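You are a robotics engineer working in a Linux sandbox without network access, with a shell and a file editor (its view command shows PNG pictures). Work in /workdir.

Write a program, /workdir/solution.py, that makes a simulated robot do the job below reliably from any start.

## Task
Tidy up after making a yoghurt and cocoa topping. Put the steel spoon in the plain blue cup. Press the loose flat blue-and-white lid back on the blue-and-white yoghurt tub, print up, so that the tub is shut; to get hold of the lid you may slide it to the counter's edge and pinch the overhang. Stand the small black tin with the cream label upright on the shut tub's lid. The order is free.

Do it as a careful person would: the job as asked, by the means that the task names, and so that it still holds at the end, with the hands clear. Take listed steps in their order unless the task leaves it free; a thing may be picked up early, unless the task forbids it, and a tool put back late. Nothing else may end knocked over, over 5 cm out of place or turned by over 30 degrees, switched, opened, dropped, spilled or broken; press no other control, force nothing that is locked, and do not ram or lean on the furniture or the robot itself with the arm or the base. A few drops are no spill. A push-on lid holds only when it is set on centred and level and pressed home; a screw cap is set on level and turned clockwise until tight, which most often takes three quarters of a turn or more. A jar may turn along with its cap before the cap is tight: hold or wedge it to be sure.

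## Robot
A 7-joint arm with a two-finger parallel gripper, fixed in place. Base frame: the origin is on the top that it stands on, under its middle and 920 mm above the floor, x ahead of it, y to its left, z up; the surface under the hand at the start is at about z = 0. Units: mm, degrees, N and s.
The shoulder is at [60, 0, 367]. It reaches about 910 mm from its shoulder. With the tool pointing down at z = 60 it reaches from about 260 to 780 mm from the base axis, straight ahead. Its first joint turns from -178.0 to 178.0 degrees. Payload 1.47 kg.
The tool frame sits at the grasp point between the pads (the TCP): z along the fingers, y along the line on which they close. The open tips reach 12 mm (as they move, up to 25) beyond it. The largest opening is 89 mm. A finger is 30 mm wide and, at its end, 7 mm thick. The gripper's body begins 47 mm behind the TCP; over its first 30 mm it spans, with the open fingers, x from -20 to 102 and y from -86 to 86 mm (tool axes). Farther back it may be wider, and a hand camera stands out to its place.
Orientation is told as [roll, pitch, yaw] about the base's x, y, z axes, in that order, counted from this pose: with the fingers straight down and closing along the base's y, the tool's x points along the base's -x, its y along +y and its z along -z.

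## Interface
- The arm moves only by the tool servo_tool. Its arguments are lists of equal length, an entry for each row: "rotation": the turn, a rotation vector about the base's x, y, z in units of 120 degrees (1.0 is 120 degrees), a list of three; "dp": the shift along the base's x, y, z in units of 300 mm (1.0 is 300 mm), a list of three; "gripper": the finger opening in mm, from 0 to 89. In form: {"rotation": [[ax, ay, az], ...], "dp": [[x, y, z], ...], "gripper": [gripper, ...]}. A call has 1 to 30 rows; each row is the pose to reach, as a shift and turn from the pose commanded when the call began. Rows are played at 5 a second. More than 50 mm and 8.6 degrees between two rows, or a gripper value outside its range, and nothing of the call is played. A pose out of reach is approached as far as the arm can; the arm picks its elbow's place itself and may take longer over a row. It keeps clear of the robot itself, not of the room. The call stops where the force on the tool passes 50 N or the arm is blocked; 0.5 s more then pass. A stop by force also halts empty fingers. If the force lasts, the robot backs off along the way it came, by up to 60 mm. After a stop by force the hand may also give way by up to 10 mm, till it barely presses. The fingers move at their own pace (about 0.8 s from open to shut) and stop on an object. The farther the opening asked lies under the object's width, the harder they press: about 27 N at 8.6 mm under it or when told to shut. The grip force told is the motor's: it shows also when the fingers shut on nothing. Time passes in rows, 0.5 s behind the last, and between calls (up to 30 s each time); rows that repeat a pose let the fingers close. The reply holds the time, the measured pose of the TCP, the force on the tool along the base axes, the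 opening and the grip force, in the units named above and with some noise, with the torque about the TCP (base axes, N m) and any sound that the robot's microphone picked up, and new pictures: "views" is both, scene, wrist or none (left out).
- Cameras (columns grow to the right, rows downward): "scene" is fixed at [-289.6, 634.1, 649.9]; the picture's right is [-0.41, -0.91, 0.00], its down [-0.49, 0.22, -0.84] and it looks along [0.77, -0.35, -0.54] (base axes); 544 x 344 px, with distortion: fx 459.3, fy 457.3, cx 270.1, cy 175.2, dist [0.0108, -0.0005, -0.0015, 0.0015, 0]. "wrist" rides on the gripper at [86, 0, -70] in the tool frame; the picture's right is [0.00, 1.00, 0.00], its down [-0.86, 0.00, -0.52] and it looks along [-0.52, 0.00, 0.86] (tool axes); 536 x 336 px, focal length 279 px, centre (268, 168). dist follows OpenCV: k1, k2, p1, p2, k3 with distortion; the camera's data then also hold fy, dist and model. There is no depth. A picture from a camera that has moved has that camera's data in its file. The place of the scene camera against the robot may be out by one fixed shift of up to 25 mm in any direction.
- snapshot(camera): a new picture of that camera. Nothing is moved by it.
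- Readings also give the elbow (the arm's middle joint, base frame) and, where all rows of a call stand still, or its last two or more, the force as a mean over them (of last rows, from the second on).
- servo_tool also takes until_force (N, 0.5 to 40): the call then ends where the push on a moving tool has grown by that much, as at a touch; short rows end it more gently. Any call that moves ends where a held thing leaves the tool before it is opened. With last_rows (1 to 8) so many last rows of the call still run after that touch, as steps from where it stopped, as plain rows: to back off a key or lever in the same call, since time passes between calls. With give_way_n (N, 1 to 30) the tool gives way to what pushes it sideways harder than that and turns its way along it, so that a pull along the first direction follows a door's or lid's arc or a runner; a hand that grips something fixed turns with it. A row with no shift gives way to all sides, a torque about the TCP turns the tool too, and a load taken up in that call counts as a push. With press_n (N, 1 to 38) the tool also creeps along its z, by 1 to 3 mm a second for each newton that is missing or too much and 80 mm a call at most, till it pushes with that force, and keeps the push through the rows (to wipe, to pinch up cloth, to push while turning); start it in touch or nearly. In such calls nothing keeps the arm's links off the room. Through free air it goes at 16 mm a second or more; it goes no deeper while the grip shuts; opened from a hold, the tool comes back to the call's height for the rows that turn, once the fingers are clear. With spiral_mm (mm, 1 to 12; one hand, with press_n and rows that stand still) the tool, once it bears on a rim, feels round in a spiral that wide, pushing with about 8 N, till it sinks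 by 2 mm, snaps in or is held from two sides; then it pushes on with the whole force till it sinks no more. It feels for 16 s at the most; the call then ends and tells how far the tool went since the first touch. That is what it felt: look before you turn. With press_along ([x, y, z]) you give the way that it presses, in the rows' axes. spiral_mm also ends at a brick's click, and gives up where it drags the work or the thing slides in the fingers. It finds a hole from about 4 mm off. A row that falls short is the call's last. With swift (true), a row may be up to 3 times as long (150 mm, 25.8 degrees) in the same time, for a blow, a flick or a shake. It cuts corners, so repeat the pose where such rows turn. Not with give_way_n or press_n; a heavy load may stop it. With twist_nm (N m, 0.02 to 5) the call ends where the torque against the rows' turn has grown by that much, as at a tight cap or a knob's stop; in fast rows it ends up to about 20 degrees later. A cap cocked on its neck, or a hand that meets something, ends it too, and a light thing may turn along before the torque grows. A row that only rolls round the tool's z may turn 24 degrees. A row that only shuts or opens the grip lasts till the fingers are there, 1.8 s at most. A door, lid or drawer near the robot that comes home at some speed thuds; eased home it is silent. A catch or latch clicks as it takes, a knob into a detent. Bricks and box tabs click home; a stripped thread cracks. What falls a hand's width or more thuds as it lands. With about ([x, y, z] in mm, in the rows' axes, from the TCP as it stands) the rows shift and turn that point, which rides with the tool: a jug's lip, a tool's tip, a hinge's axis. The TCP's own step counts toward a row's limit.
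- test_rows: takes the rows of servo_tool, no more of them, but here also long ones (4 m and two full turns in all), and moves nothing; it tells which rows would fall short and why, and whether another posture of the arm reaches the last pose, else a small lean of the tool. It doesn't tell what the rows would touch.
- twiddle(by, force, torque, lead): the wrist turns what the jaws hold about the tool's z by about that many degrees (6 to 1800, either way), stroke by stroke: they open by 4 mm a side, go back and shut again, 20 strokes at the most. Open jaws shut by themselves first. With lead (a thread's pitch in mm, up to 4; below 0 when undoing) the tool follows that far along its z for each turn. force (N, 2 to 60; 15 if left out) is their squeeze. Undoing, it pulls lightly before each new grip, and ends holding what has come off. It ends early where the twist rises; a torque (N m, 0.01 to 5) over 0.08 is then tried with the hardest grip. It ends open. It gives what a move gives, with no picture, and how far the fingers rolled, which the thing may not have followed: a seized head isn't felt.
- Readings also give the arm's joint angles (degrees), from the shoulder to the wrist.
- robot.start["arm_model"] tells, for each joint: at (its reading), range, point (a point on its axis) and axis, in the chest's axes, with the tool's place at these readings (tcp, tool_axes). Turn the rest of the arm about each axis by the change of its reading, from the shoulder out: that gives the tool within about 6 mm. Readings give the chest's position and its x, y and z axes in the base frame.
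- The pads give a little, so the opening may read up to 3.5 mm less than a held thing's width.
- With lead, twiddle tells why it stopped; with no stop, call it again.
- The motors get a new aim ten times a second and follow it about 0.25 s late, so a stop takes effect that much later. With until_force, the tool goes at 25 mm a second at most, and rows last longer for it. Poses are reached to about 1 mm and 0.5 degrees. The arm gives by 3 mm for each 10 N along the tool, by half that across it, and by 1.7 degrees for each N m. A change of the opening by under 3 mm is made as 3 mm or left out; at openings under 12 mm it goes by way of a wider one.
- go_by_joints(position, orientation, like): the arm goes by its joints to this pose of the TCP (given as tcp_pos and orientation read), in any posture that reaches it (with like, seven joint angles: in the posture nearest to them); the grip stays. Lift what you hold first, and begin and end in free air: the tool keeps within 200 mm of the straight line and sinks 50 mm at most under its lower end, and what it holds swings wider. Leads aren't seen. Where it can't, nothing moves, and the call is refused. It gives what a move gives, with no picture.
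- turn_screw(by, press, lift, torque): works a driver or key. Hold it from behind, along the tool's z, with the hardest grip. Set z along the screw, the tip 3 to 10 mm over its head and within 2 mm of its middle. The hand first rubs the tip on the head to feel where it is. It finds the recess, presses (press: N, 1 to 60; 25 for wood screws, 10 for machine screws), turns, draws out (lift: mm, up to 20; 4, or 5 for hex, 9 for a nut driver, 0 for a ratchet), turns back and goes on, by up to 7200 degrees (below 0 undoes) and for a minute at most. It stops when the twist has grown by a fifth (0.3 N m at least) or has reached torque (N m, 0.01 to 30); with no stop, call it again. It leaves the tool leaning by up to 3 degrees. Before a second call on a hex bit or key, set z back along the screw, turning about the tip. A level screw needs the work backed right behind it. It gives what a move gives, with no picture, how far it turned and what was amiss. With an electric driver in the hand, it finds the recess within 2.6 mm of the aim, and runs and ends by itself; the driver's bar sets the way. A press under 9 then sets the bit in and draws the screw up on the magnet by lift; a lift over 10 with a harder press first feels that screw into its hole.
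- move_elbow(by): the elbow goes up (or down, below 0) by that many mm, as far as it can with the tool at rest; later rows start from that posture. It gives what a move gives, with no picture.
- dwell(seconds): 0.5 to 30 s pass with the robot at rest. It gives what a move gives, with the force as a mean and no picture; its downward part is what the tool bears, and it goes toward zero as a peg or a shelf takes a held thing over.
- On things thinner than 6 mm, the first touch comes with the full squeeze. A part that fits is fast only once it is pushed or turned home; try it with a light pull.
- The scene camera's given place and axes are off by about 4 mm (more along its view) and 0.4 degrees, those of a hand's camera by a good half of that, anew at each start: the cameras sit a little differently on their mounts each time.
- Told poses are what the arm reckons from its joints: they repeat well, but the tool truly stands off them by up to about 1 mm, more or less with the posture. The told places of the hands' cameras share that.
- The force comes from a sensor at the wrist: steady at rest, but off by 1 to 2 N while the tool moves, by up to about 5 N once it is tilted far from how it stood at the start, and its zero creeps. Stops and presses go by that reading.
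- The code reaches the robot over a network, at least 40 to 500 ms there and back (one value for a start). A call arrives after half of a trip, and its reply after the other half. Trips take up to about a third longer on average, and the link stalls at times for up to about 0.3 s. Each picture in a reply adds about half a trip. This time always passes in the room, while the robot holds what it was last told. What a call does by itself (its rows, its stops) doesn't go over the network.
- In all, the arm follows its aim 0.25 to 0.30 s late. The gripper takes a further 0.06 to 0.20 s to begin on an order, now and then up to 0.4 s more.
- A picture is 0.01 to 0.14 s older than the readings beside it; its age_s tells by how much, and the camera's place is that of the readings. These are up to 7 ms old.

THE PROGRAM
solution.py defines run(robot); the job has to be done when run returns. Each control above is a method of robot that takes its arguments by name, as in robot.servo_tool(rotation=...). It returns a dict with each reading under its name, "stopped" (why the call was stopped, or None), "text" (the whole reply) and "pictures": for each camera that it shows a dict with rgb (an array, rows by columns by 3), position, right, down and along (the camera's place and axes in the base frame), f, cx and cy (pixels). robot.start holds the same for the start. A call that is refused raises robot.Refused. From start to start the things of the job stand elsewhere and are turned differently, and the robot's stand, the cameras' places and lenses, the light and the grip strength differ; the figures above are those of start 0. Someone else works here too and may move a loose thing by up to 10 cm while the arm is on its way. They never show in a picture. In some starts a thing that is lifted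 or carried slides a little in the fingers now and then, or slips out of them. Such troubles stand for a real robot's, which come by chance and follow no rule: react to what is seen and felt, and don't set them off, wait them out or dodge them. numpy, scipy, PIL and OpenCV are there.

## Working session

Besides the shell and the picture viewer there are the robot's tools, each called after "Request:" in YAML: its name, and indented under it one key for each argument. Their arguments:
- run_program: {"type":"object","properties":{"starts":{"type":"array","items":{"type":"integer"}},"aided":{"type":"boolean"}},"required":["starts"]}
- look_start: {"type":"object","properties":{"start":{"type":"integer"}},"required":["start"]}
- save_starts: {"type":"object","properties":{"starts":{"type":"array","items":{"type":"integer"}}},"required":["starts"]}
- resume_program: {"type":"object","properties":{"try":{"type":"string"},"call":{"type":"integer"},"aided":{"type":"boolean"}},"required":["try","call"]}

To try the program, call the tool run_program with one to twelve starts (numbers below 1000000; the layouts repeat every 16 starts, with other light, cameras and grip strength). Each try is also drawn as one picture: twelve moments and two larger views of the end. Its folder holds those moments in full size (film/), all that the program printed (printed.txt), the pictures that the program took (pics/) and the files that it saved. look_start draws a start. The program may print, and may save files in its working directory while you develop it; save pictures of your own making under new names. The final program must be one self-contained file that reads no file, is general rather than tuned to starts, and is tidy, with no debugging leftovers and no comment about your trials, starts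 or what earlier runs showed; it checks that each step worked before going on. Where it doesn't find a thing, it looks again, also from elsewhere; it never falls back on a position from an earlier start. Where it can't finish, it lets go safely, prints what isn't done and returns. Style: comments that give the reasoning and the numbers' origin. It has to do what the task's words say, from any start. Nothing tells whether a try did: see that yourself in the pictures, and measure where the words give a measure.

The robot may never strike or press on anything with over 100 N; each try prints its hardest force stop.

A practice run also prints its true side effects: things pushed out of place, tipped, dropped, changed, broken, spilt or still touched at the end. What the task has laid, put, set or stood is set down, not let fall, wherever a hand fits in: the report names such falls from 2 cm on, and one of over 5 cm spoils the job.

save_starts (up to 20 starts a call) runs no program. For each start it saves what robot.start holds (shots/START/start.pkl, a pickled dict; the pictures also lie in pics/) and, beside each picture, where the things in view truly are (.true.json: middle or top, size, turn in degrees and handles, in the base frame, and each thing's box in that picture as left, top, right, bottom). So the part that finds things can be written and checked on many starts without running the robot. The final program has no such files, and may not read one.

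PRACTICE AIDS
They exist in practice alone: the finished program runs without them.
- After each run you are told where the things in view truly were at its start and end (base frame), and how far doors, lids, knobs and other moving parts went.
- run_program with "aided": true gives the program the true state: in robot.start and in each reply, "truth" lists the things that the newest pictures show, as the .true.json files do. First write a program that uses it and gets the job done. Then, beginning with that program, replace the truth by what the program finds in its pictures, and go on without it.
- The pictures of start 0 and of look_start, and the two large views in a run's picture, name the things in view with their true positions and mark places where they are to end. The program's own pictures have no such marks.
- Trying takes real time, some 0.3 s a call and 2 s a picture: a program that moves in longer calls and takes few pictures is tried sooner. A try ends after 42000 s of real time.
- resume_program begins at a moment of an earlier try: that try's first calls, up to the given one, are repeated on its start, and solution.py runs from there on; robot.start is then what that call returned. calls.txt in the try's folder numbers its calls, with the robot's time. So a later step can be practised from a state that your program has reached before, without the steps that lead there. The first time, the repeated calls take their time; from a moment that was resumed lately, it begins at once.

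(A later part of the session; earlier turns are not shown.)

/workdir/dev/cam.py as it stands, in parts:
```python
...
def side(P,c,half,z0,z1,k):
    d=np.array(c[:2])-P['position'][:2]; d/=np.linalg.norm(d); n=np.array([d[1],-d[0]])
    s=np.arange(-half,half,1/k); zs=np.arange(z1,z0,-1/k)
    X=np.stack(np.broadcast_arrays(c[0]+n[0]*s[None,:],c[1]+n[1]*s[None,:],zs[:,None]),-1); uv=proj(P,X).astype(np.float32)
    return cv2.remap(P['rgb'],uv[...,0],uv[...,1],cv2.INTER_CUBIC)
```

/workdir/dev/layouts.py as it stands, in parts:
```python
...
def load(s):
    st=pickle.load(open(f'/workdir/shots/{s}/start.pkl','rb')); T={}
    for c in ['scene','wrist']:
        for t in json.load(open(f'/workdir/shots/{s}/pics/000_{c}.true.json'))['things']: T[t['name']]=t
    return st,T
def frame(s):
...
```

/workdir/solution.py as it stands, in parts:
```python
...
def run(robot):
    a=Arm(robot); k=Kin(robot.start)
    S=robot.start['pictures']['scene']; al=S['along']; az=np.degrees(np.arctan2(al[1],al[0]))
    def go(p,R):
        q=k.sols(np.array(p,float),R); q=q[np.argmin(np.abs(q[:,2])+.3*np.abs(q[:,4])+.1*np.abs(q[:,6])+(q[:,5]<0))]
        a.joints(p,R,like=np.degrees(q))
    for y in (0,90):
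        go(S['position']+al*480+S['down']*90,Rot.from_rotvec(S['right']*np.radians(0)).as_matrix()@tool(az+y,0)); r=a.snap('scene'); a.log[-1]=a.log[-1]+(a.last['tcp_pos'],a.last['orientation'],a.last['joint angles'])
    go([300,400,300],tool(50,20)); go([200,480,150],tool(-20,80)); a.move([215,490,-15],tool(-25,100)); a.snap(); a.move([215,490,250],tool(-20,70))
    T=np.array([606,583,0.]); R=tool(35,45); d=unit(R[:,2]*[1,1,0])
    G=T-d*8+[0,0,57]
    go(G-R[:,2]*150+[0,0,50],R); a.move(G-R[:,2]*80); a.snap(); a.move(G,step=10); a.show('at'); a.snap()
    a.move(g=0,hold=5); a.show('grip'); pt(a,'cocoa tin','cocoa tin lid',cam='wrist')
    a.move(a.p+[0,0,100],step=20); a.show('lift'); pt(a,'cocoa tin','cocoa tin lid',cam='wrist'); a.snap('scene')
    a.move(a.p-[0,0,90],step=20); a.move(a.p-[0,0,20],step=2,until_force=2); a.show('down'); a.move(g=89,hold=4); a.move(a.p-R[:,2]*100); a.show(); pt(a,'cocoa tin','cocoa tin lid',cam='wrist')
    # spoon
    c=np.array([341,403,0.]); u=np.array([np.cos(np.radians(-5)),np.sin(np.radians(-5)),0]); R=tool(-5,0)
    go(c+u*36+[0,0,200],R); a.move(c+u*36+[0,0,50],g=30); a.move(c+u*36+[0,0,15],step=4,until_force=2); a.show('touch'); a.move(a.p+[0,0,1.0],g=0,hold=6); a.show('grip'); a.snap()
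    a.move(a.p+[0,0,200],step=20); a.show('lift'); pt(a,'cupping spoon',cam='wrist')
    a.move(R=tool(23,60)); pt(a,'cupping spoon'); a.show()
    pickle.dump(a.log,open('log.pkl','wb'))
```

View /tmp/sceneA.png

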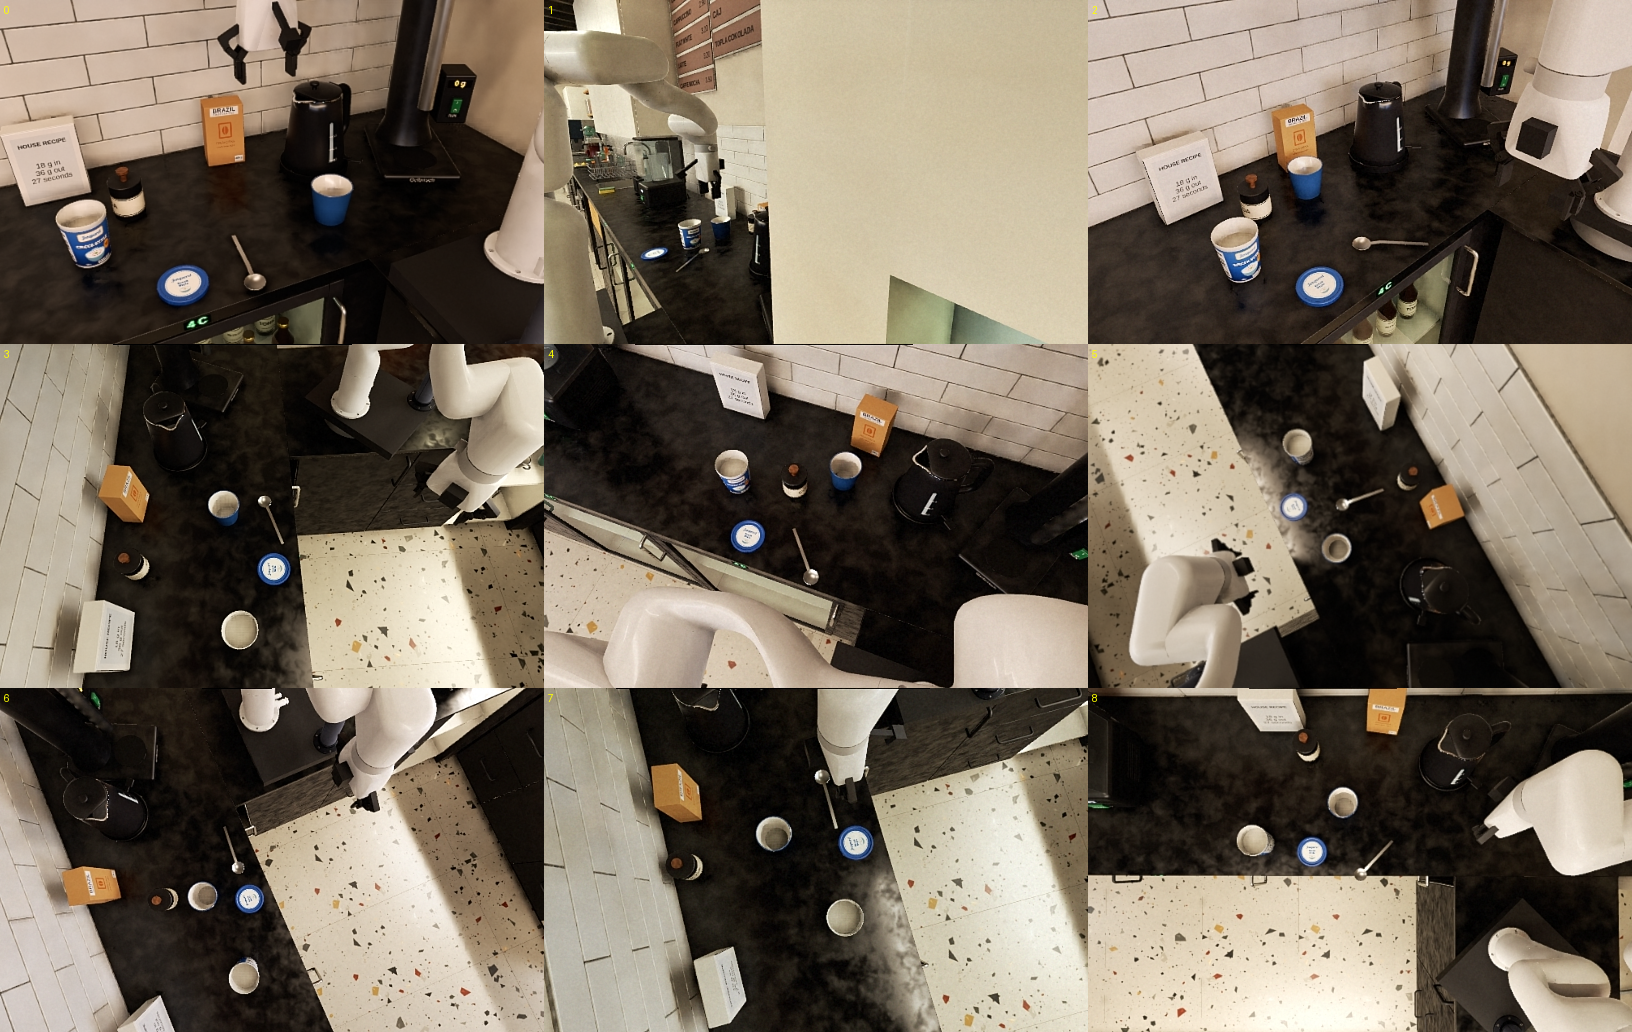

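View /tmp/wristA.png

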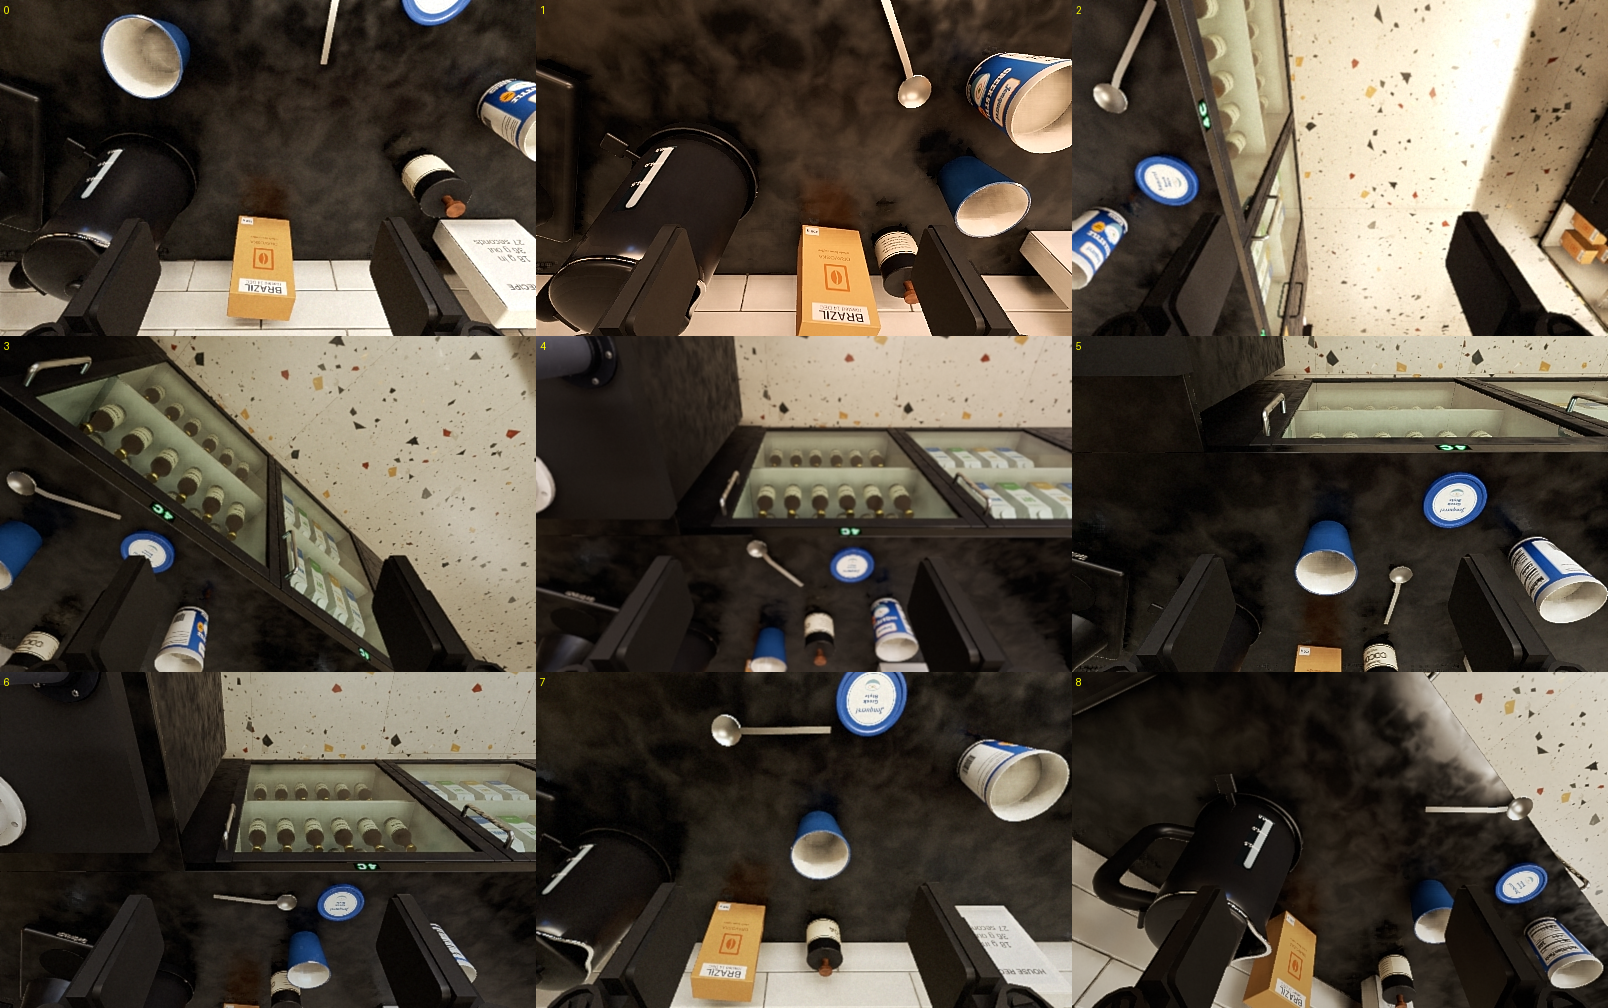

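View /tmp/lay.png

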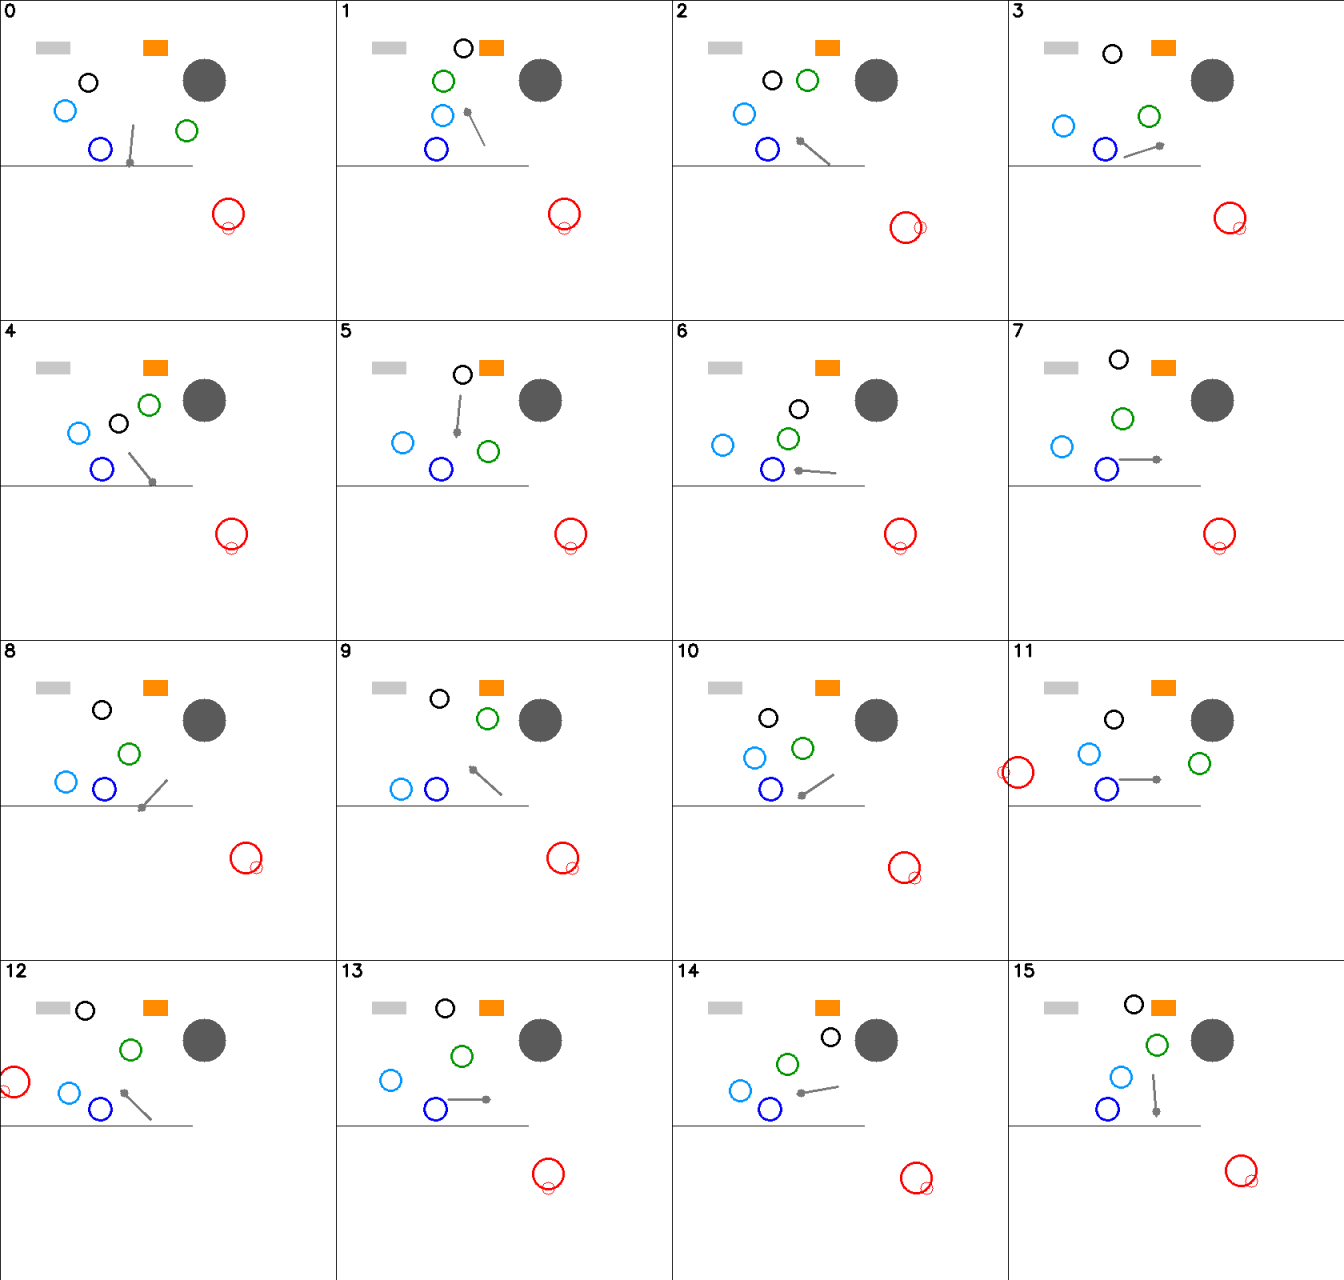

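View /tmp/sceneB.png

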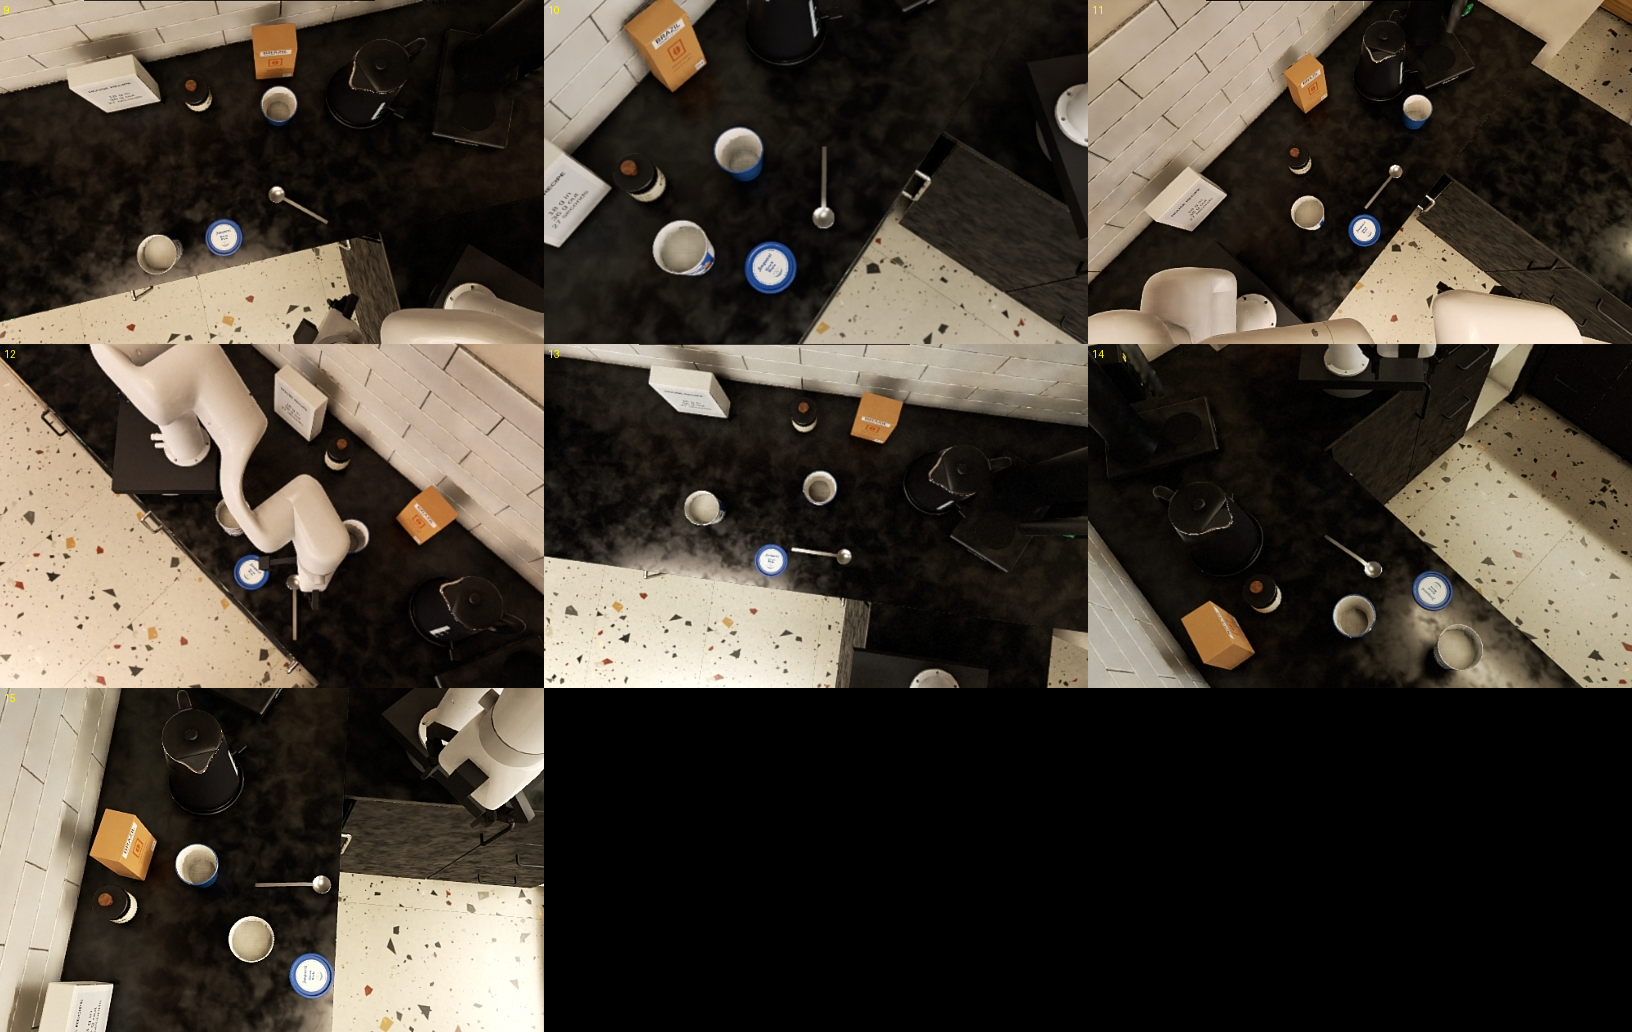

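```bash
cd /workdir; python -c "
import pickle,numpy as np
for s in range(16):
    st=pickle.load(open(f'shots/{s}/start.pkl','rb')); print(s,st['tcp_pos'],st['orientation'],st['joint angles'], st['pictures']['wrist']['rgb'].shape, round(st['pictures']['wrist']['f']), [k for k in st['pictures']['wrist'] if k not in ('rgb','position','right','down','along','f','cx','cy')], np.round(st['pictures']['scene']['dist'],3) if 'dist' in st['pictures']['scene'] else None)
print(st.keys()); print(st['arm_model'])
"; ls runs/025_start0 runs/025_start0/pics; cat runs/025_start0/calls.txt | head -40
```

```text
0 [431.6, 314.8, 356.0] [0.1, -0.1, 0.1] [34.2, 2.2, 6.3, 109.6, -0.3, 68.1, -139.6] (336, 536, 3) 279 ['age_s'] [ 0.011 -0.    -0.002  0.002  0.   ]
1 [465.9, 260.8, 297.2] [0.0, 0.0, 0.0] [16.3, 4.3, 16.8, 117.1, -1.4, 58.8, -146.2] (336, 536, 3) 279 ['age_s'] [ 0.011 -0.    -0.002  0.002  0.   ]
2 [461.1, -42.5, 319.3] [0.0, 0.0, 0.0] [82.8, 59.4, -112.2, 126.4, 52.9, 87.7, 131.0] (336, 536, 3) 279 ['age_s'] [ 0.011 -0.    -0.002  0.002  0.   ]
3 [365.6, 386.8, 335.1] [0.0, 0.0, 0.0] [46.2, 4.1, 5.6, 110.7, -0.5, 65.1, -128.0] (336, 536, 3) 279 ['age_s'] [ 0.011 -0.    -0.002  0.002  0.   ]
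4 [-28.8, 430.6, 403.3] [-0.1, 0.1, -0.3] [95.8, -7.6, 5.4, 112.6, 0.8, 75.1, -78.7] (336, 536, 3) 279 ['age_s'] [ 0.011 -0.    -0.002  0.002  0.   ]
5 [191.4, 365.7, 312.2] [0.1, 0.0, 0.0] [64.3, -14.7, 5.6, 134.7, 1.6, 59.8, -111.1] (336, 536, 3) 279 ['age_s'] [ 0.011 -0.    -0.002  0.002  0.   ]
6 [2.1, 382.8, 369.9] [-0.1, -0.1, 0.0] [83.5, -17.8, 13.5, 127.4, 4.2, 70.0, -85.1] (336, 536, 3) 279 ['age_s'] [ 0.011 -0.    -0.002  0.002  0.   ]
7 [378.7, 376.8, 366.9] [0.0, 0.0, 0.0] [42.8, 3.3, 7.3, 106.5, -0.5, 70.2, -129.9] (336, 536, 3) 279 ['age_s'] [ 0.011 -0.    -0.002  0.002  0.   ]
8 [407.2, -138.5, 355.6] [-0.1, 0.0, 0.0] [-43.2, -20.8, 19.0, 131.7, 7.1, 68.1, 152.0] (336, 536, 3) 279 ['age_s'] [ 0.011 -0.    -0.002  0.002  0.   ]
9 [383.4, 179.4, 307.2] [0.0, 0.0, 0.1] [58.4, -20.3, -27.3, 138.4, -10.5, 60.2, -142.2] (336, 536, 3) 279 ['age_s'] [ 0.011 -0.    -0.002  0.002  0.   ]
10 [464.3, -218.5, 381.8] [0.0, 0.1, -0.1] [-32.3, -3.5, 3.8, 111.8, 0.2, 71.8, 151.5] (336, 536, 3) 279 ['age_s'] [ 0.011 -0.    -0.002  0.002  0.   ]
11 [386.6, -338.5, 353.0] [0.0, 0.0, 0.0] [-46.4, -0.8, 0.4, 113.5, 0.0, 67.3, 134.0] (336, 536, 3) 279 ['age_s'] [ 0.011 -0.    -0.002  0.002  0.   ]
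12 [371.4, -383.5, 301.6] [0.0, 0.0, 0.1] [-49.3, 6.0, -1.6, 114.1, 0.2, 60.0, 128.9] (336, 536, 3) 279 ['age_s'] [ 0.011 -0.    -0.002  0.002  0.   ]
13 [10.8, 367.8, 322.6] [0.0, 0.0, 0.0] [88.3, -18.8, 8.6, 136.5, 3.1, 62.2, -85.0] (336, 536, 3) 279 ['age_s'] [ 0.011 -0.    -0.002  0.002  0.   ]
14 [370.1, 127.2, 376.1] [0.1, 0.1, 0.0] [68.1, -36.1, -36.2, 134.2, -20.8, 77.1, -137.7] (336, 536, 3) 279 ['age_s'] [ 0.011 -0.    -0.002  0.002  0.   ]
15 [343.7, 131.2, 406.9] [0.1, 0.0, 0.1] [63.7, -38.7, -28.4, 133.0, -17.4, 82.4, -137.0] (336, 536, 3) 279 ['age_s'] [ 0.011 -0.    -0.002  0.002  0.   ]
dict_keys(['stopped', 'text', 't', 'tcp_pos', 'orientation', 'ft_force', 'wrist_torque', 'gripper_width', 'finger_force', 'joint angles', 'elbow', 'chest position', 'chest axes', 'pictures', 'arm_model'])
{'at': [63.7, -38.67, -28.42, 132.96, -17.41, 82.44, -137.01], 'range': [[-175.0, 175.0], [-116.0, 118.0], [-175.0, 175.0], [-3.0, 181.0], [-175.0, 175.0], [-95.0, 178.0], [-175.0, 175.0]], 'point': [[60.0, 0.0, 0.0], [60.0, 0.0, 0.0], [-21.1, -164.1, 228.8], [17.3, -142.9, 257.7], [288.0, 78.9, 286.5], [288.0, 78.9, 286.5], [343.5, 131.0, 189.6]], 'axis': [[0.0, 0.0, 1.0], [-0.8965, 0.4431, 0.0], [-0.2769, -0.5601, 0.7808], [-0.6237, 0.7228, 0.2974], [0.7236, 0.6779, -0.1299], [-0.6836, 0.7299, 0.0008], [0.0008, 0.0018, -1.0]], 'slides': [False, False, False, False, False, False, False], 'tcp': [343.7, 131.3, 39.8], 'tool_axes': [[-1.0, -0.0023, -0.0008], [-0.0023, 1.0, 0.0018], [0.0008, 0.0018, -1.0]]}
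runs/025_start0:
calls.txt
film
film.png
log.pkl
pics
printed.txt
solution.py

runs/025_start0/pics:
000_scene.json
000_scene.png
000_wrist.json
000_wrist.png
003_scene.json
003_scene.png
005_scene.json
005_scene.png
010_wrist.json
010_wrist.png
015_wrist.json
015_wrist.png
017_wrist.json
017_wrist.png
020_wrist.json
020_wrist.png
022_wrist.json
022_wrist.png
023_scene.json
023_scene.png
029_wrist.json
029_wrist.png
035_wrist.json
035_wrist.png
038_wrist.json
038_wrist.png
040_scene.json
040_scene.png
1 5.9 s go_by_joints
2 6.2 s snapshot
3 9.1 s go_by_joints
4 9.3 s snapshot
5 11.1 s go_by_joints
6 14.8 s go_by_joints
7 16.9 s servo_tool
8 17.1 s snapshot
9 19.8 s servo_tool
10 22.6 s go_by_joints
11 24.3 s servo_tool
12 24.5 s snapshot
13 27.2 s servo_tool
14 27.5 s snapshot
15 30.0 s servo_tool
16 30.3 s snapshot
17 32.4 s servo_tool
18 32.6 s snapshot
19 33.0 s snapshot
20 34.9 s servo_tool
21 37.1 s servo_tool
22 39.3 s servo_tool
23 40.8 s servo_tool
24 41.1 s snapshot
25 44.3 s go_by_joints
26 45.9 s servo_tool
27 48.3 s servo_tool
28 50.5 s servo_tool
29 50.8 s snapshot
30 53.7 s servo_tool
31 54.0 s snapshot
32 56.8 s servo_tool
33 57.0 s snapshot
```

```bash
mkdir -p /workdir/src; cd /workdir
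cat > src/1_core.py <<'EOF'
"""Shut the yoghurt tub, stand the cocoa tin on it and put the spoon in the blue cup.

Things are found by fitting their shapes to pictures of the wrist camera. Every step looks, picks
one of many routes by reach and clearance, looks again from close by, acts and checks the result.
Lengths are in mm, angles in degrees and forces in N, in the base frame unless said otherwise.
"""
from collections import namedtuple

import cv2
import numpy as np
from scipy import ndimage
from scipy.optimize import least_squares
from scipy.spatial.transform import Rotation

# Sizes of the things, as measured on them.
LID_R, LID_H, LABEL_R = 49.0, 9.5, 33.2
TUB_R, TUB_H, SHUT_H = 45.0, 109.0, 113.0
CUP_R, CUP_H, CUP_FLOOR = 44.0, 85.0, 8.0
TIN_R, CAP_R, CAP_H, KNOB_R, KNOB_H = 35.0, 37.0, 88.0, 12.0, 115.0
SPOON_L, BOWL_R, HANDLE_W, SPOON_H = 172.0, 19.0, 9.0, 15.0

OPEN = 89.0
FINGER_W = 30.0
CAMERA_AT = np.array([86.0, 0.0, -70.0])   # in the tool frame, from the robot's description
CAMERA_LEAN = 31.0                         # its view against the fingers: asin(0.52)
TRAVEL_Z = 310.0    # clears the tallest things (240) although a joint move may sink by 50
UP = np.array([0.0, 0.0, 1.0])


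class Trouble(Exception):
    """A step did not go as meant. It may be tried again."""


# ------------------------------------------------------------------------------------ geometry

def unit(v):
    return v / np.linalg.norm(v)


def heading(az):
    a = np.radians(az)
    return np.stack([np.cos(a), np.sin(a), np.zeros_like(a)], -1)


def azimuth(v):
    return np.degrees(np.arctan2(v[1], v[0]))


def at(p, z):
    """The point at height z over or under p."""
    return np.array([p[0], p[1], z], float)


def apart(a, b):
    """Distance as seen from above."""
    return np.hypot(a[0] - b[0], a[1] - b[1])


def leaning(az, tilt):
    """Tool axes: the fingers lean from straight down towards az, with the camera on that side."""
    s, c = np.sin(np.radians(tilt)), np.cos(np.radians(tilt))
    x, z = c * heading(az) + s * UP, s * heading(az) - c * UP
    return np.column_stack([x, np.cross(z, x), z])


def lying(az, side, dip=0.0):
    """Tool axes: one finger over the other, pointing to az; camera to the left (1) or right (-1)."""
    x, z = heading(az + 90 * side), leaning(az, 90 - dip)[:, 2]
    return np.column_stack([x, np.cross(z, x), z])


def tip_reach(opening):
    """How far the finger tips stand out beyond the TCP: they swing on links as they close."""
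    return np.interp(opening, [0, 20, 45, 70, 89], [25.1, 26.4, 24.4, 19.6, 13.2])


def blend(a, b, share):
    """The pose at this share of the way from pose a to pose b. Works on stacks of poses too."""
    turn = Rotation.from_matrix(b[1] @ np.swapaxes(a[1], -1, -2)).as_rotvec()
    return a[0] + share * (b[0] - a[0]), Rotation.from_rotvec(share * turn).as_matrix() @ a[1]


def angle_between(Ra, Rb):
    return np.degrees(Rotation.from_matrix(Rb @ np.swapaxes(Ra, -1, -2)).magnitude())


# ----------------------------------------------------------------------------------------- arm

class Arm:
    """The robot's calls, in terms of poses (position, tool axes) in the base frame."""
    DOWN = np.diag([-1.0, 1.0, -1.0])   # the tool axes at orientation [0, 0, 0]

    def __init__(self, robot):
        self.robot = robot
        self.note(robot.start)
        self.opening = min(self.width, OPEN)

    def note(self, reply):
        self.reply = reply
        self.p = np.array(reply["tcp_pos"], float)
        self.R = Rotation.from_euler("xyz", reply["orientation"], degrees=True).as_matrix() @ self.DOWN
        self.q = np.radians(reply["joint angles"])
        self.width = reply["gripper_width"]
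        self.force = np.array(reply["ft_force"], float)

    def rows(self, poses):
        turns = [Rotation.from_matrix(R @ self.R.T).as_rotvec(degrees=True) for _, R in poses]
        return dict(rotation=[(turn / 120).tolist() for turn in turns],
                    dp=[((p - self.p) / 300).tolist() for p, _ in poses],
                    gripper=[float(self.opening)] * len(poses))

    def play(self, poses, **guards):
        """Plays one row for each pose. True if a guard (until_force) ended it at a touch."""
        for first in range(0, len(poses), 30):
            self.note(self.robot.servo_tool(**self.rows(poses[first:first + 30]), **guards))
            why = self.reply["stopped"]
            if why and "until_force" in guards and "force on the tool changed" in why:
                return True
            if why:
                raise Trouble(why)
            if any(key.startswith("out of reach") for key in self.reply):
                raise Trouble("a pose was out of reach")
        return False

    def move(self, p=None, R=None, step=30.0, **guards):
        """A straight move in rows of `step` mm and 5 degrees on average, eased at both ends.

        Easing makes the middle rows pi/2 times as long, which stays under 50 mm and 8.6 degrees.
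        """
        here = self.p, self.R
        goal = self.p if p is None else p, self.R if R is None else R
        count = int(max(np.linalg.norm(goal[0] - self.p) / step, angle_between(self.R, goal[1]) / 5)) + 1
        shares = (1 - np.cos(np.pi * np.arange(1, count + 1) / count)) / 2
        return self.play([blend(here, goal, share) for share in shares], **guards)

    def feel(self, p, force, step=2.0):
        """Goes towards p at an even pace till the tool touches something. True if it did."""
        count = int(np.linalg.norm(p - self.p) / step) + 1
        line = np.linspace(self.p, p, count + 1)[1:]
        return self.play([(point, self.R) for point in line], until_force=force)

    def grip(self, opening):
        self.opening = opening
        self.play([(self.p, self.R)] * 2)

    def can_follow(self, stops):
        """The robot's own word on whether it reaches these poses one after the other."""
        return self.robot.test_rows(**self.rows([(s.p, s.R) for s in stops]))

    def jump(self, p, R, q):
        """Goes by joints to a pose in free air, in the posture q. False if the robot refuses."""
        orientation = Rotation.from_matrix(R @ self.DOWN).as_euler("xyz", degrees=True)
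        try:
            self.note(self.robot.go_by_joints(position=p.tolist(), orientation=orientation.tolist(),
                                              like=np.degrees(q).tolist()))
        except self.robot.Refused:
            return False
        if self.reply["stopped"]:
            raise Trouble(self.reply["stopped"])
        return True

    def picture(self, camera="wrist"):
        data = self.robot.snapshot(camera=camera)["pictures"][camera]
        return Picture(data, self if camera == "wrist" else None)


class Kinematics:
    """Poses from joint angles and back, for many postures at once, from the robot's arm model."""
    LEVER = 200.0   # mm of position error that weigh as much as a radian

    def __init__(self, start):
        model = start["arm_model"]
        chest, origin = np.array(start["chest axes"], float).T, np.array(start["chest position"])
        self.zero, self.limits = np.radians(model["at"]), np.radians(model["range"])
        self.points = np.array(model["point"]) @ chest.T + origin
        self.axes = np.array([unit(chest @ axis) for axis in model["axis"]])
        self.tcp = chest @ model["tcp"] + origin
        self.tool = Rotation.from_matrix(chest @ np.array(model["tool_axes"]).T).as_matrix()
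        self.cross = np.array([np.cross(np.eye(3), axis) for axis in self.axes])
        self.shoulder = self.points[1]

    def forward(self, q):
        """TCP, tool axes, and a point on each joint's axis with that axis."""
        R, shift = np.tile(np.eye(3), (len(q), 1, 1)), np.zeros((len(q), 3))
        points, axes = np.empty((2, len(q), 7, 3))
        for i, K in enumerate(self.cross):
            points[:, i], axes[:, i] = R @ self.points[i] + shift, R @ self.axes[i]
            turn = (q[:, i] - self.zero[i])[:, None, None]
            R = R @ (np.eye(3) + np.sin(turn) * K + (1 - np.cos(turn)) * (K @ K))
            shift = points[:, i] - R @ self.points[i]
        return R @ self.tcp + shift, R @ self.tool, points, axes

    def solve(self, q, p, R, steps, raise_elbow=0):
        """Damped least squares from q. Gives the angles, the miss in mm and the arm's agility."""
        for step in range(steps):
            tcp, tool, points, axes = self.forward(q)
            twist = np.cross(tool, R, axis=1).sum(2) / 2
            error = np.hstack([(p - tcp) / self.LEVER, twist])
            J = np.concatenate([np.cross(axes, tcp[:, None] - points) / self.LEVER, axes], 2)
            JJ = J.transpose(0, 2, 1) @ J
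            wish = np.zeros_like(q)     # the third joint at zero puts the elbow on top
            wish[:, 2] = -0.5 * q[:, 2] * (step < raise_elbow)
            rest = error - (wish[:, None] @ J)[:, 0]
            change = wish + (J @ np.linalg.solve(JJ + 0.003 * np.eye(6), rest[..., None]))[..., 0]
            change /= np.maximum(1, np.abs(change).max(1, keepdims=True) / 0.4)
            q = np.clip(q + change, *self.limits.T)
        miss = self.LEVER * (np.linalg.norm(error, axis=1) + np.linalg.norm(tool - R, axis=(1, 2)) / 2)
        return q, miss, np.sqrt(np.abs(np.linalg.eigvalsh(JJ)[:, 0]))

    def guesses(self, p):
        """Postures to solve from: elbow up and facing p, with the wrist in its various ways."""
        wrists = np.radians([(j5, j6, j7) for j5, j6 in ((0, 60), (-90, 70), (90, 70), (0, -40))
                             for j7 in (-110, 0, 110)])
        q = np.zeros((len(p), len(wrists), 7))
        q[..., 0] = np.arctan2(p[:, 1] - self.shoulder[1], p[:, 0] - self.shoulder[0])[:, None]
        q[..., 1], q[..., 3], q[..., 4:] = np.radians(25), np.radians(100), wrists
        return q


EOF
cat > dev/t1.py <<'EOF'
def run(robot):
    r=robot.test_rows(rotation=[[0,0,0],[0,0,0]],dp=[[0.1,0,0],[0.3,0,0]],gripper=[80,80]); print(r)
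    r=robot.test_rows(rotation=[[0,0,0],[0,0,0],[0,0,0]],dp=[[0.1,0,0],[2.3,0,0],[0,0,0]],gripper=[80,80,80]); print(r)
    r=robot.test_rows(rotation=[[0,0,0.7],[0,0,1.4],[0,0,-1.4]],dp=[[0.1,0,0],[0,0,0],[0,0,0]],gripper=[80,80,80]); print(r)
    r=robot.servo_tool(rotation=[[0,0,0]]*4,dp=[[0.1,0,0],[0.25,0,0],[0.4,0,0],[0.45,0,0]],gripper=[80]*4); print({k:v for k,v in r.items() if k!='truth'})
    r=robot.dwell(seconds=1); print(r['tcp_pos'],r['gripper_width'])
    r=robot.servo_tool(rotation=[[0,0,0]]*2,dp=[[0,0,0]]*2,gripper=[0]*2); print(r['t'],r['tcp_pos'],r['gripper_width'],r['finger_force'])
    r=robot.servo_tool(rotation=[[0,0,0]]*2,dp=[[0,0,0]]*2,gripper=[89]*2); print(r['t'],r['tcp_pos'],r['gripper_width'],r['finger_force'])
EOF
cp dev/t1.py solution.py
```

```text
(no output)
```

Request:
run_program:
  starts: [0]
  aided: true

```text
start 0: the program ran to its end; ended at 8 s after 7 calls; force stops 0; side effects: none; picture: runs/026_start0/film.png
truly, at the start (base frame, mm): cupping spoon middle [341.0, 403.0, 7.0], turned 175.0 degrees; bean cup middle [405.0, 171.0, 43.0], turned 25.0 degrees; dairy tub middle [487.0, 679.0, 55.0], turned -76.0 degrees; cocoa tin middle [606.0, 583.0, 43.0], turned 169.0 degrees; lid middle [330.0, 532.0, 5.0], turned -90.0 degrees; kettle lid middle [616.0, 96.0, 215.0], turned to -0.0 degrees (shut 0.0, open 82.0); kettle middle [625.0, 69.0, 114.0], turned -70.0 degrees; cocoa tin lid middle [606.0, 583.0, 100.0], turned 169.0 degrees; coffee box middle [750.0, 302.0, 85.0], turned -98.0 degrees; kettle base middle [614.0, 99.0, 12.0], turned -70.0 degrees
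truly, at the end (base frame, mm): cupping spoon middle [341.0, 403.0, 7.0], turned 175.0 degrees; bean cup middle [405.0, 171.0, 43.0], turned 25.0 degrees; dairy tub middle [487.0, 679.0, 55.0], turned -76.0 degrees; cocoa tin middle [606.0, 583.0, 43.0], turned 169.0 degrees; lid middle [330.0, 532.0, 5.0], turned -90.0 degrees; kettle lid middle [616.0, 96.0, 215.0], turned to -0.0 degrees (shut 0.0, open 82.0); coffee box middle [750.0, 302.0, 85.0], turned -98.0 degrees; kettle middle [625.0, 69.0, 114.0], turned -70.0 degrees; cocoa tin lid middle [606.0, 583.0, 100.0], turned 169.0 degrees; kettle base middle [614.0, 99.0, 12.0], turned -70.0 degrees; kettle switch middle [542.0, 14.0, 38.0], turned to -0.0 degrees (shut 0.0, open 14.0)
truly, parts that move: kettle lid turns from 0 (shut) to 82 (open) degrees: -0 at the start, -0 to -0 on the way, -0 at the end; kettle switch turns from 0 (shut) to 14 (open) degrees: -0 at the start, -0 to -0 on the way, -0 at the end
 [{'name': 'cupping spoon', 'centre': [341.0, 403.0, 7.0], 'size': [172.0, 36.0, 15.0], 'yaw': 175.0, 'tilt': 0, 'foot_top_z': [-1.0, 15.0]}, {'name': 'bean cup', 'centre': [405.0, 171.0, 43.0], 'size': [92.0, 88.0, 85.0], 'yaw': 25.0, 'tilt': 0, 'foot_top_z': [0.0, 85.0]}, {'name': 'dairy tub', 'centre': [487.0, 679.0, 55.0], 'size': [90.0, 90.0, 109.0], 'yaw': -76.0, 'tilt': 0, 'foot_top_z': [0.0, 109.0]}, {'name': 'cocoa tin', 'centre': [606.0, 583.0, 43.0], 'size': [70.0, 70.0, 85.0], 'yaw': 169.0, 'tilt': 0, 'foot_top_z': [0.0, 85.0]}, {'name': 'lid', 'centre': [330.0, 532.0, 5.0], 'size': [98.0, 98.0, 10.0], 'yaw': -90.0, 'tilt': 0, 'foot_top_z': [0.0, 10.0]}, {'name': 'kettle lid', 'centre': [616.0, 96.0, 215.0], 'handles': [[610.0, 111.0, 238.0]], 'moves': 'turns', 'axis': [0.94, 0.34, 0.0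], 'pivot': [635.0, 41.0, 215.0], 'now': -0.0, 'shut_open': [0.0, 82.0]}, {'name': 'kettle', 'centre': [625.0, 69.0, 114.0], 'size': [219.0, 156.0, 196.0], 'yaw': -70.0, 'tilt': 0, 'foot_top_z': [16.0, 212.0], 'handles': [[657.0, -19.0, 129.0]]}, {'name': 'cocoa tin lid', 'centre': [606.0, 583.0, 100.0], 'size': [74.0, 74.0, 30.0], 'yaw': 169.0, 'tilt': 0, 'foot_top_z': [85.0, 115.0]}, {'name': 'coffee box', 'centre': [750.0, 302.0, 85.0], 'size': [100.0, 62.0, 170.0], 'yaw': -98.0, 'tilt': 0, 'foot_top_z': [0.0, 170.0]}, {'name': 'kettle base', 'centre': [614.0, 99.0, 12.0], 'size': [179.0, 179.0, 23.0], 'yaw': -70.0, 'tilt': 0, 'foot_top_z': [0.0, 23.0]}], 'pictures': {}}
{'stopped': None, 'text': "t: 2.5\ntcp_pos: [566.8, 314.7, 355.6]\norientation: [0.0, -0.1, 0.1]\nft_force: [-0.1, 0.1, 0.1]\nwrist_torque: [-0.03, -0.03, 0.01]\ngripper_width: 80.0\nfinger_force: 0.0\njoint angles: [29.0, 24.5, 3.8, 79.9, -1.6, 75.6, -147.3]\nelbow: [206.0, 85.1, 612.1]\njoints allow a turn about the tool's z of: [340.0, -30.0]\nchest position: [0.0, 0.1, 367.1]\nchest axes: [[1.0, 0.0, 0.0], [0.0, 1.0, 0.0], [0.0, 0.0, 1.0]]", 't': 2.5, 'tcp_pos': [566.8, 314.7, 355.6], 'orientation': [0.0, -0.1, 0.1], 'ft_force': [-0.1, 0.1, 0.1], 'wrist_torque': [-0.03, -0.03, 0.01], 'gripper_width': 80.0, 'finger_force': 0.0, 'joint angles': [29.0, 24.5, 3.8, 79.9, -1.6, 75.6, -147.3], 'elbow': [206.0, 85.1, 612.1], "joints allow a turn about the tool's z of": [340.0, -30.0], 'chest position': [0.0, 0.1, 367.1], 'chest axes': [[1.0, 0.0, 0.0], [0.0, 1.0, 0.0], [0.0, 0.0, 1.0]], 'pictures': {}}
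[566.4, 314.9, 355.8] 80.0
6.3 [566.4, 314.9, 355.7] 0.0 20.2
8.3 [566.4, 315.0, 355.7] 88.8 0.1
```

```bash
cd /workdir; cut -c1-700 runs/026_start0/printed.txt | head -4; cat runs/026_start0/calls.txt
```

```text
{'stopped': None, 'text': 'every row is in reach', 'every row is in reach': '', 'truth': [{'name': 'cupping spoon', 'centre': [341.0, 403.0, 7.0], 'size': [172.0, 36.0, 15.0], 'yaw': 175.0, 'tilt': 0, 'foot_top_z': [-1.0, 15.0]}, {'name': 'bean cup', 'centre': [405.0, 171.0, 43.0], 'size': [92.0, 88.0, 85.0], 'yaw': 25.0, 'tilt': 0, 'foot_top_z': [0.0, 85.0]}, {'name': 'dairy tub', 'centre': [487.0, 679.0, 55.0], 'size': [90.0, 90.0, 109.0], 'yaw': -76.0, 'tilt': 0, 'foot_top_z': [0.0, 109.0]}, {'name': 'cocoa tin', 'centre': [606.0, 583.0, 43.0], 'size': [70.0, 70.0, 85.0], 'yaw': 169.0, 'tilt': 0, 'foot_top_z': [0.0, 85.0]}, {'name': 'lid', 'centre': [330.0, 532.0, 5.0], 'size': [98.0, 98.
{'stopped': None, 'text': 'would fall short: row 2, 3 (row 2: the arm is stretched; short by 457.0 mm and 0.0 degrees; another posture of the arm reaches the last pose)', 'would fall short': 'row 2, 3 (row 2: the arm is stretched; short by 457.0 mm and 0.0 degrees; another posture of the arm reaches the last pose)', 'truth': [{'name': 'cupping spoon', 'centre': [341.0, 403.0, 7.0], 'size': [172.0, 36.0, 15.0], 'yaw': 175.0, 'tilt': 0, 'foot_top_z': [-1.0, 15.0]}, {'name': 'bean cup', 'centre': [405.0, 171.0, 43.0], 'size': [92.0, 88.0, 85.0], 'yaw': 25.0, 'tilt': 0, 'foot_top_z': [0.0, 85.0]}, {'name': 'dairy tub', 'centre': [487.0, 679.0, 55.0], 'size': [90.0, 90.0, 109.0], 'yaw': -76.0, 't
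{'stopped': None, 'text': 'would fall short: row 1, 2, 3 (row 1: joint 7 at its end (1 is at the shoulder); short by 1.0 mm and 4.0 degrees; another posture of the arm reaches the last pose)', 'would fall short': 'row 1, 2, 3 (row 1: joint 7 at its end (1 is at the shoulder); short by 1.0 mm and 4.0 degrees; another posture of the arm reaches the last pose)', 'truth': [{'name': 'cupping spoon', 'centre': [341.0, 403.0, 7.0], 'size': [172.0, 36.0, 15.0], 'yaw': 175.0, 'tilt': 0, 'foot_top_z': [-1.0, 15.0]}, {'name': 'bean cup', 'centre': [405.0, 171.0, 43.0], 'size': [92.0, 88.0, 85.0], 'yaw': 25.0, 'tilt': 0, 'foot_top_z': [0.0, 85.0]}, {'name': 'dairy tub', 'centre': [487.0, 679.0, 55.0], '
{'stopped': None, 'text': "t: 2.5\ntcp_pos: [566.8, 314.7, 355.6]\norientation: [0.0, -0.1, 0.1]\nft_force: [-0.1, 0.1, 0.1]\nwrist_torque: [-0.03, -0.03, 0.01]\ngripper_width: 80.0\nfinger_force: 0.0\njoint angles: [29.0, 24.5, 3.8, 79.9, -1.6, 75.6, -147.3]\nelbow: [206.0, 85.1, 612.1]\njoints allow a turn about the tool's z of: [340.0, -30.0]\nchest position: [0.0, 0.1, 367.1]\nchest axes: [[1.0, 0.0, 0.0], [0.0, 1.0, 0.0], [0.0, 0.0, 1.0]]", 't': 2.5, 'tcp_pos': [566.8, 314.7, 355.6], 'orientation': [0.0, -0.1, 0.1], 'ft_force': [-0.1, 0.1, 0.1], 'wrist_torque': [-0.03, -0.03, 0.01], 'gripper_width': 80.0, 'finger_force': 0.0, 'joint angles': [29.0, 24.5, 3.8, 79.9, -1.6, 75.6, -147.3], 
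1 0.1 s test_rows
2 0.4 s test_rows
3 0.7 s test_rows
4 2.5 s servo_tool
5 4.2 s dwell
6 6.3 s servo_tool
7 8.3 s servo_tool
```

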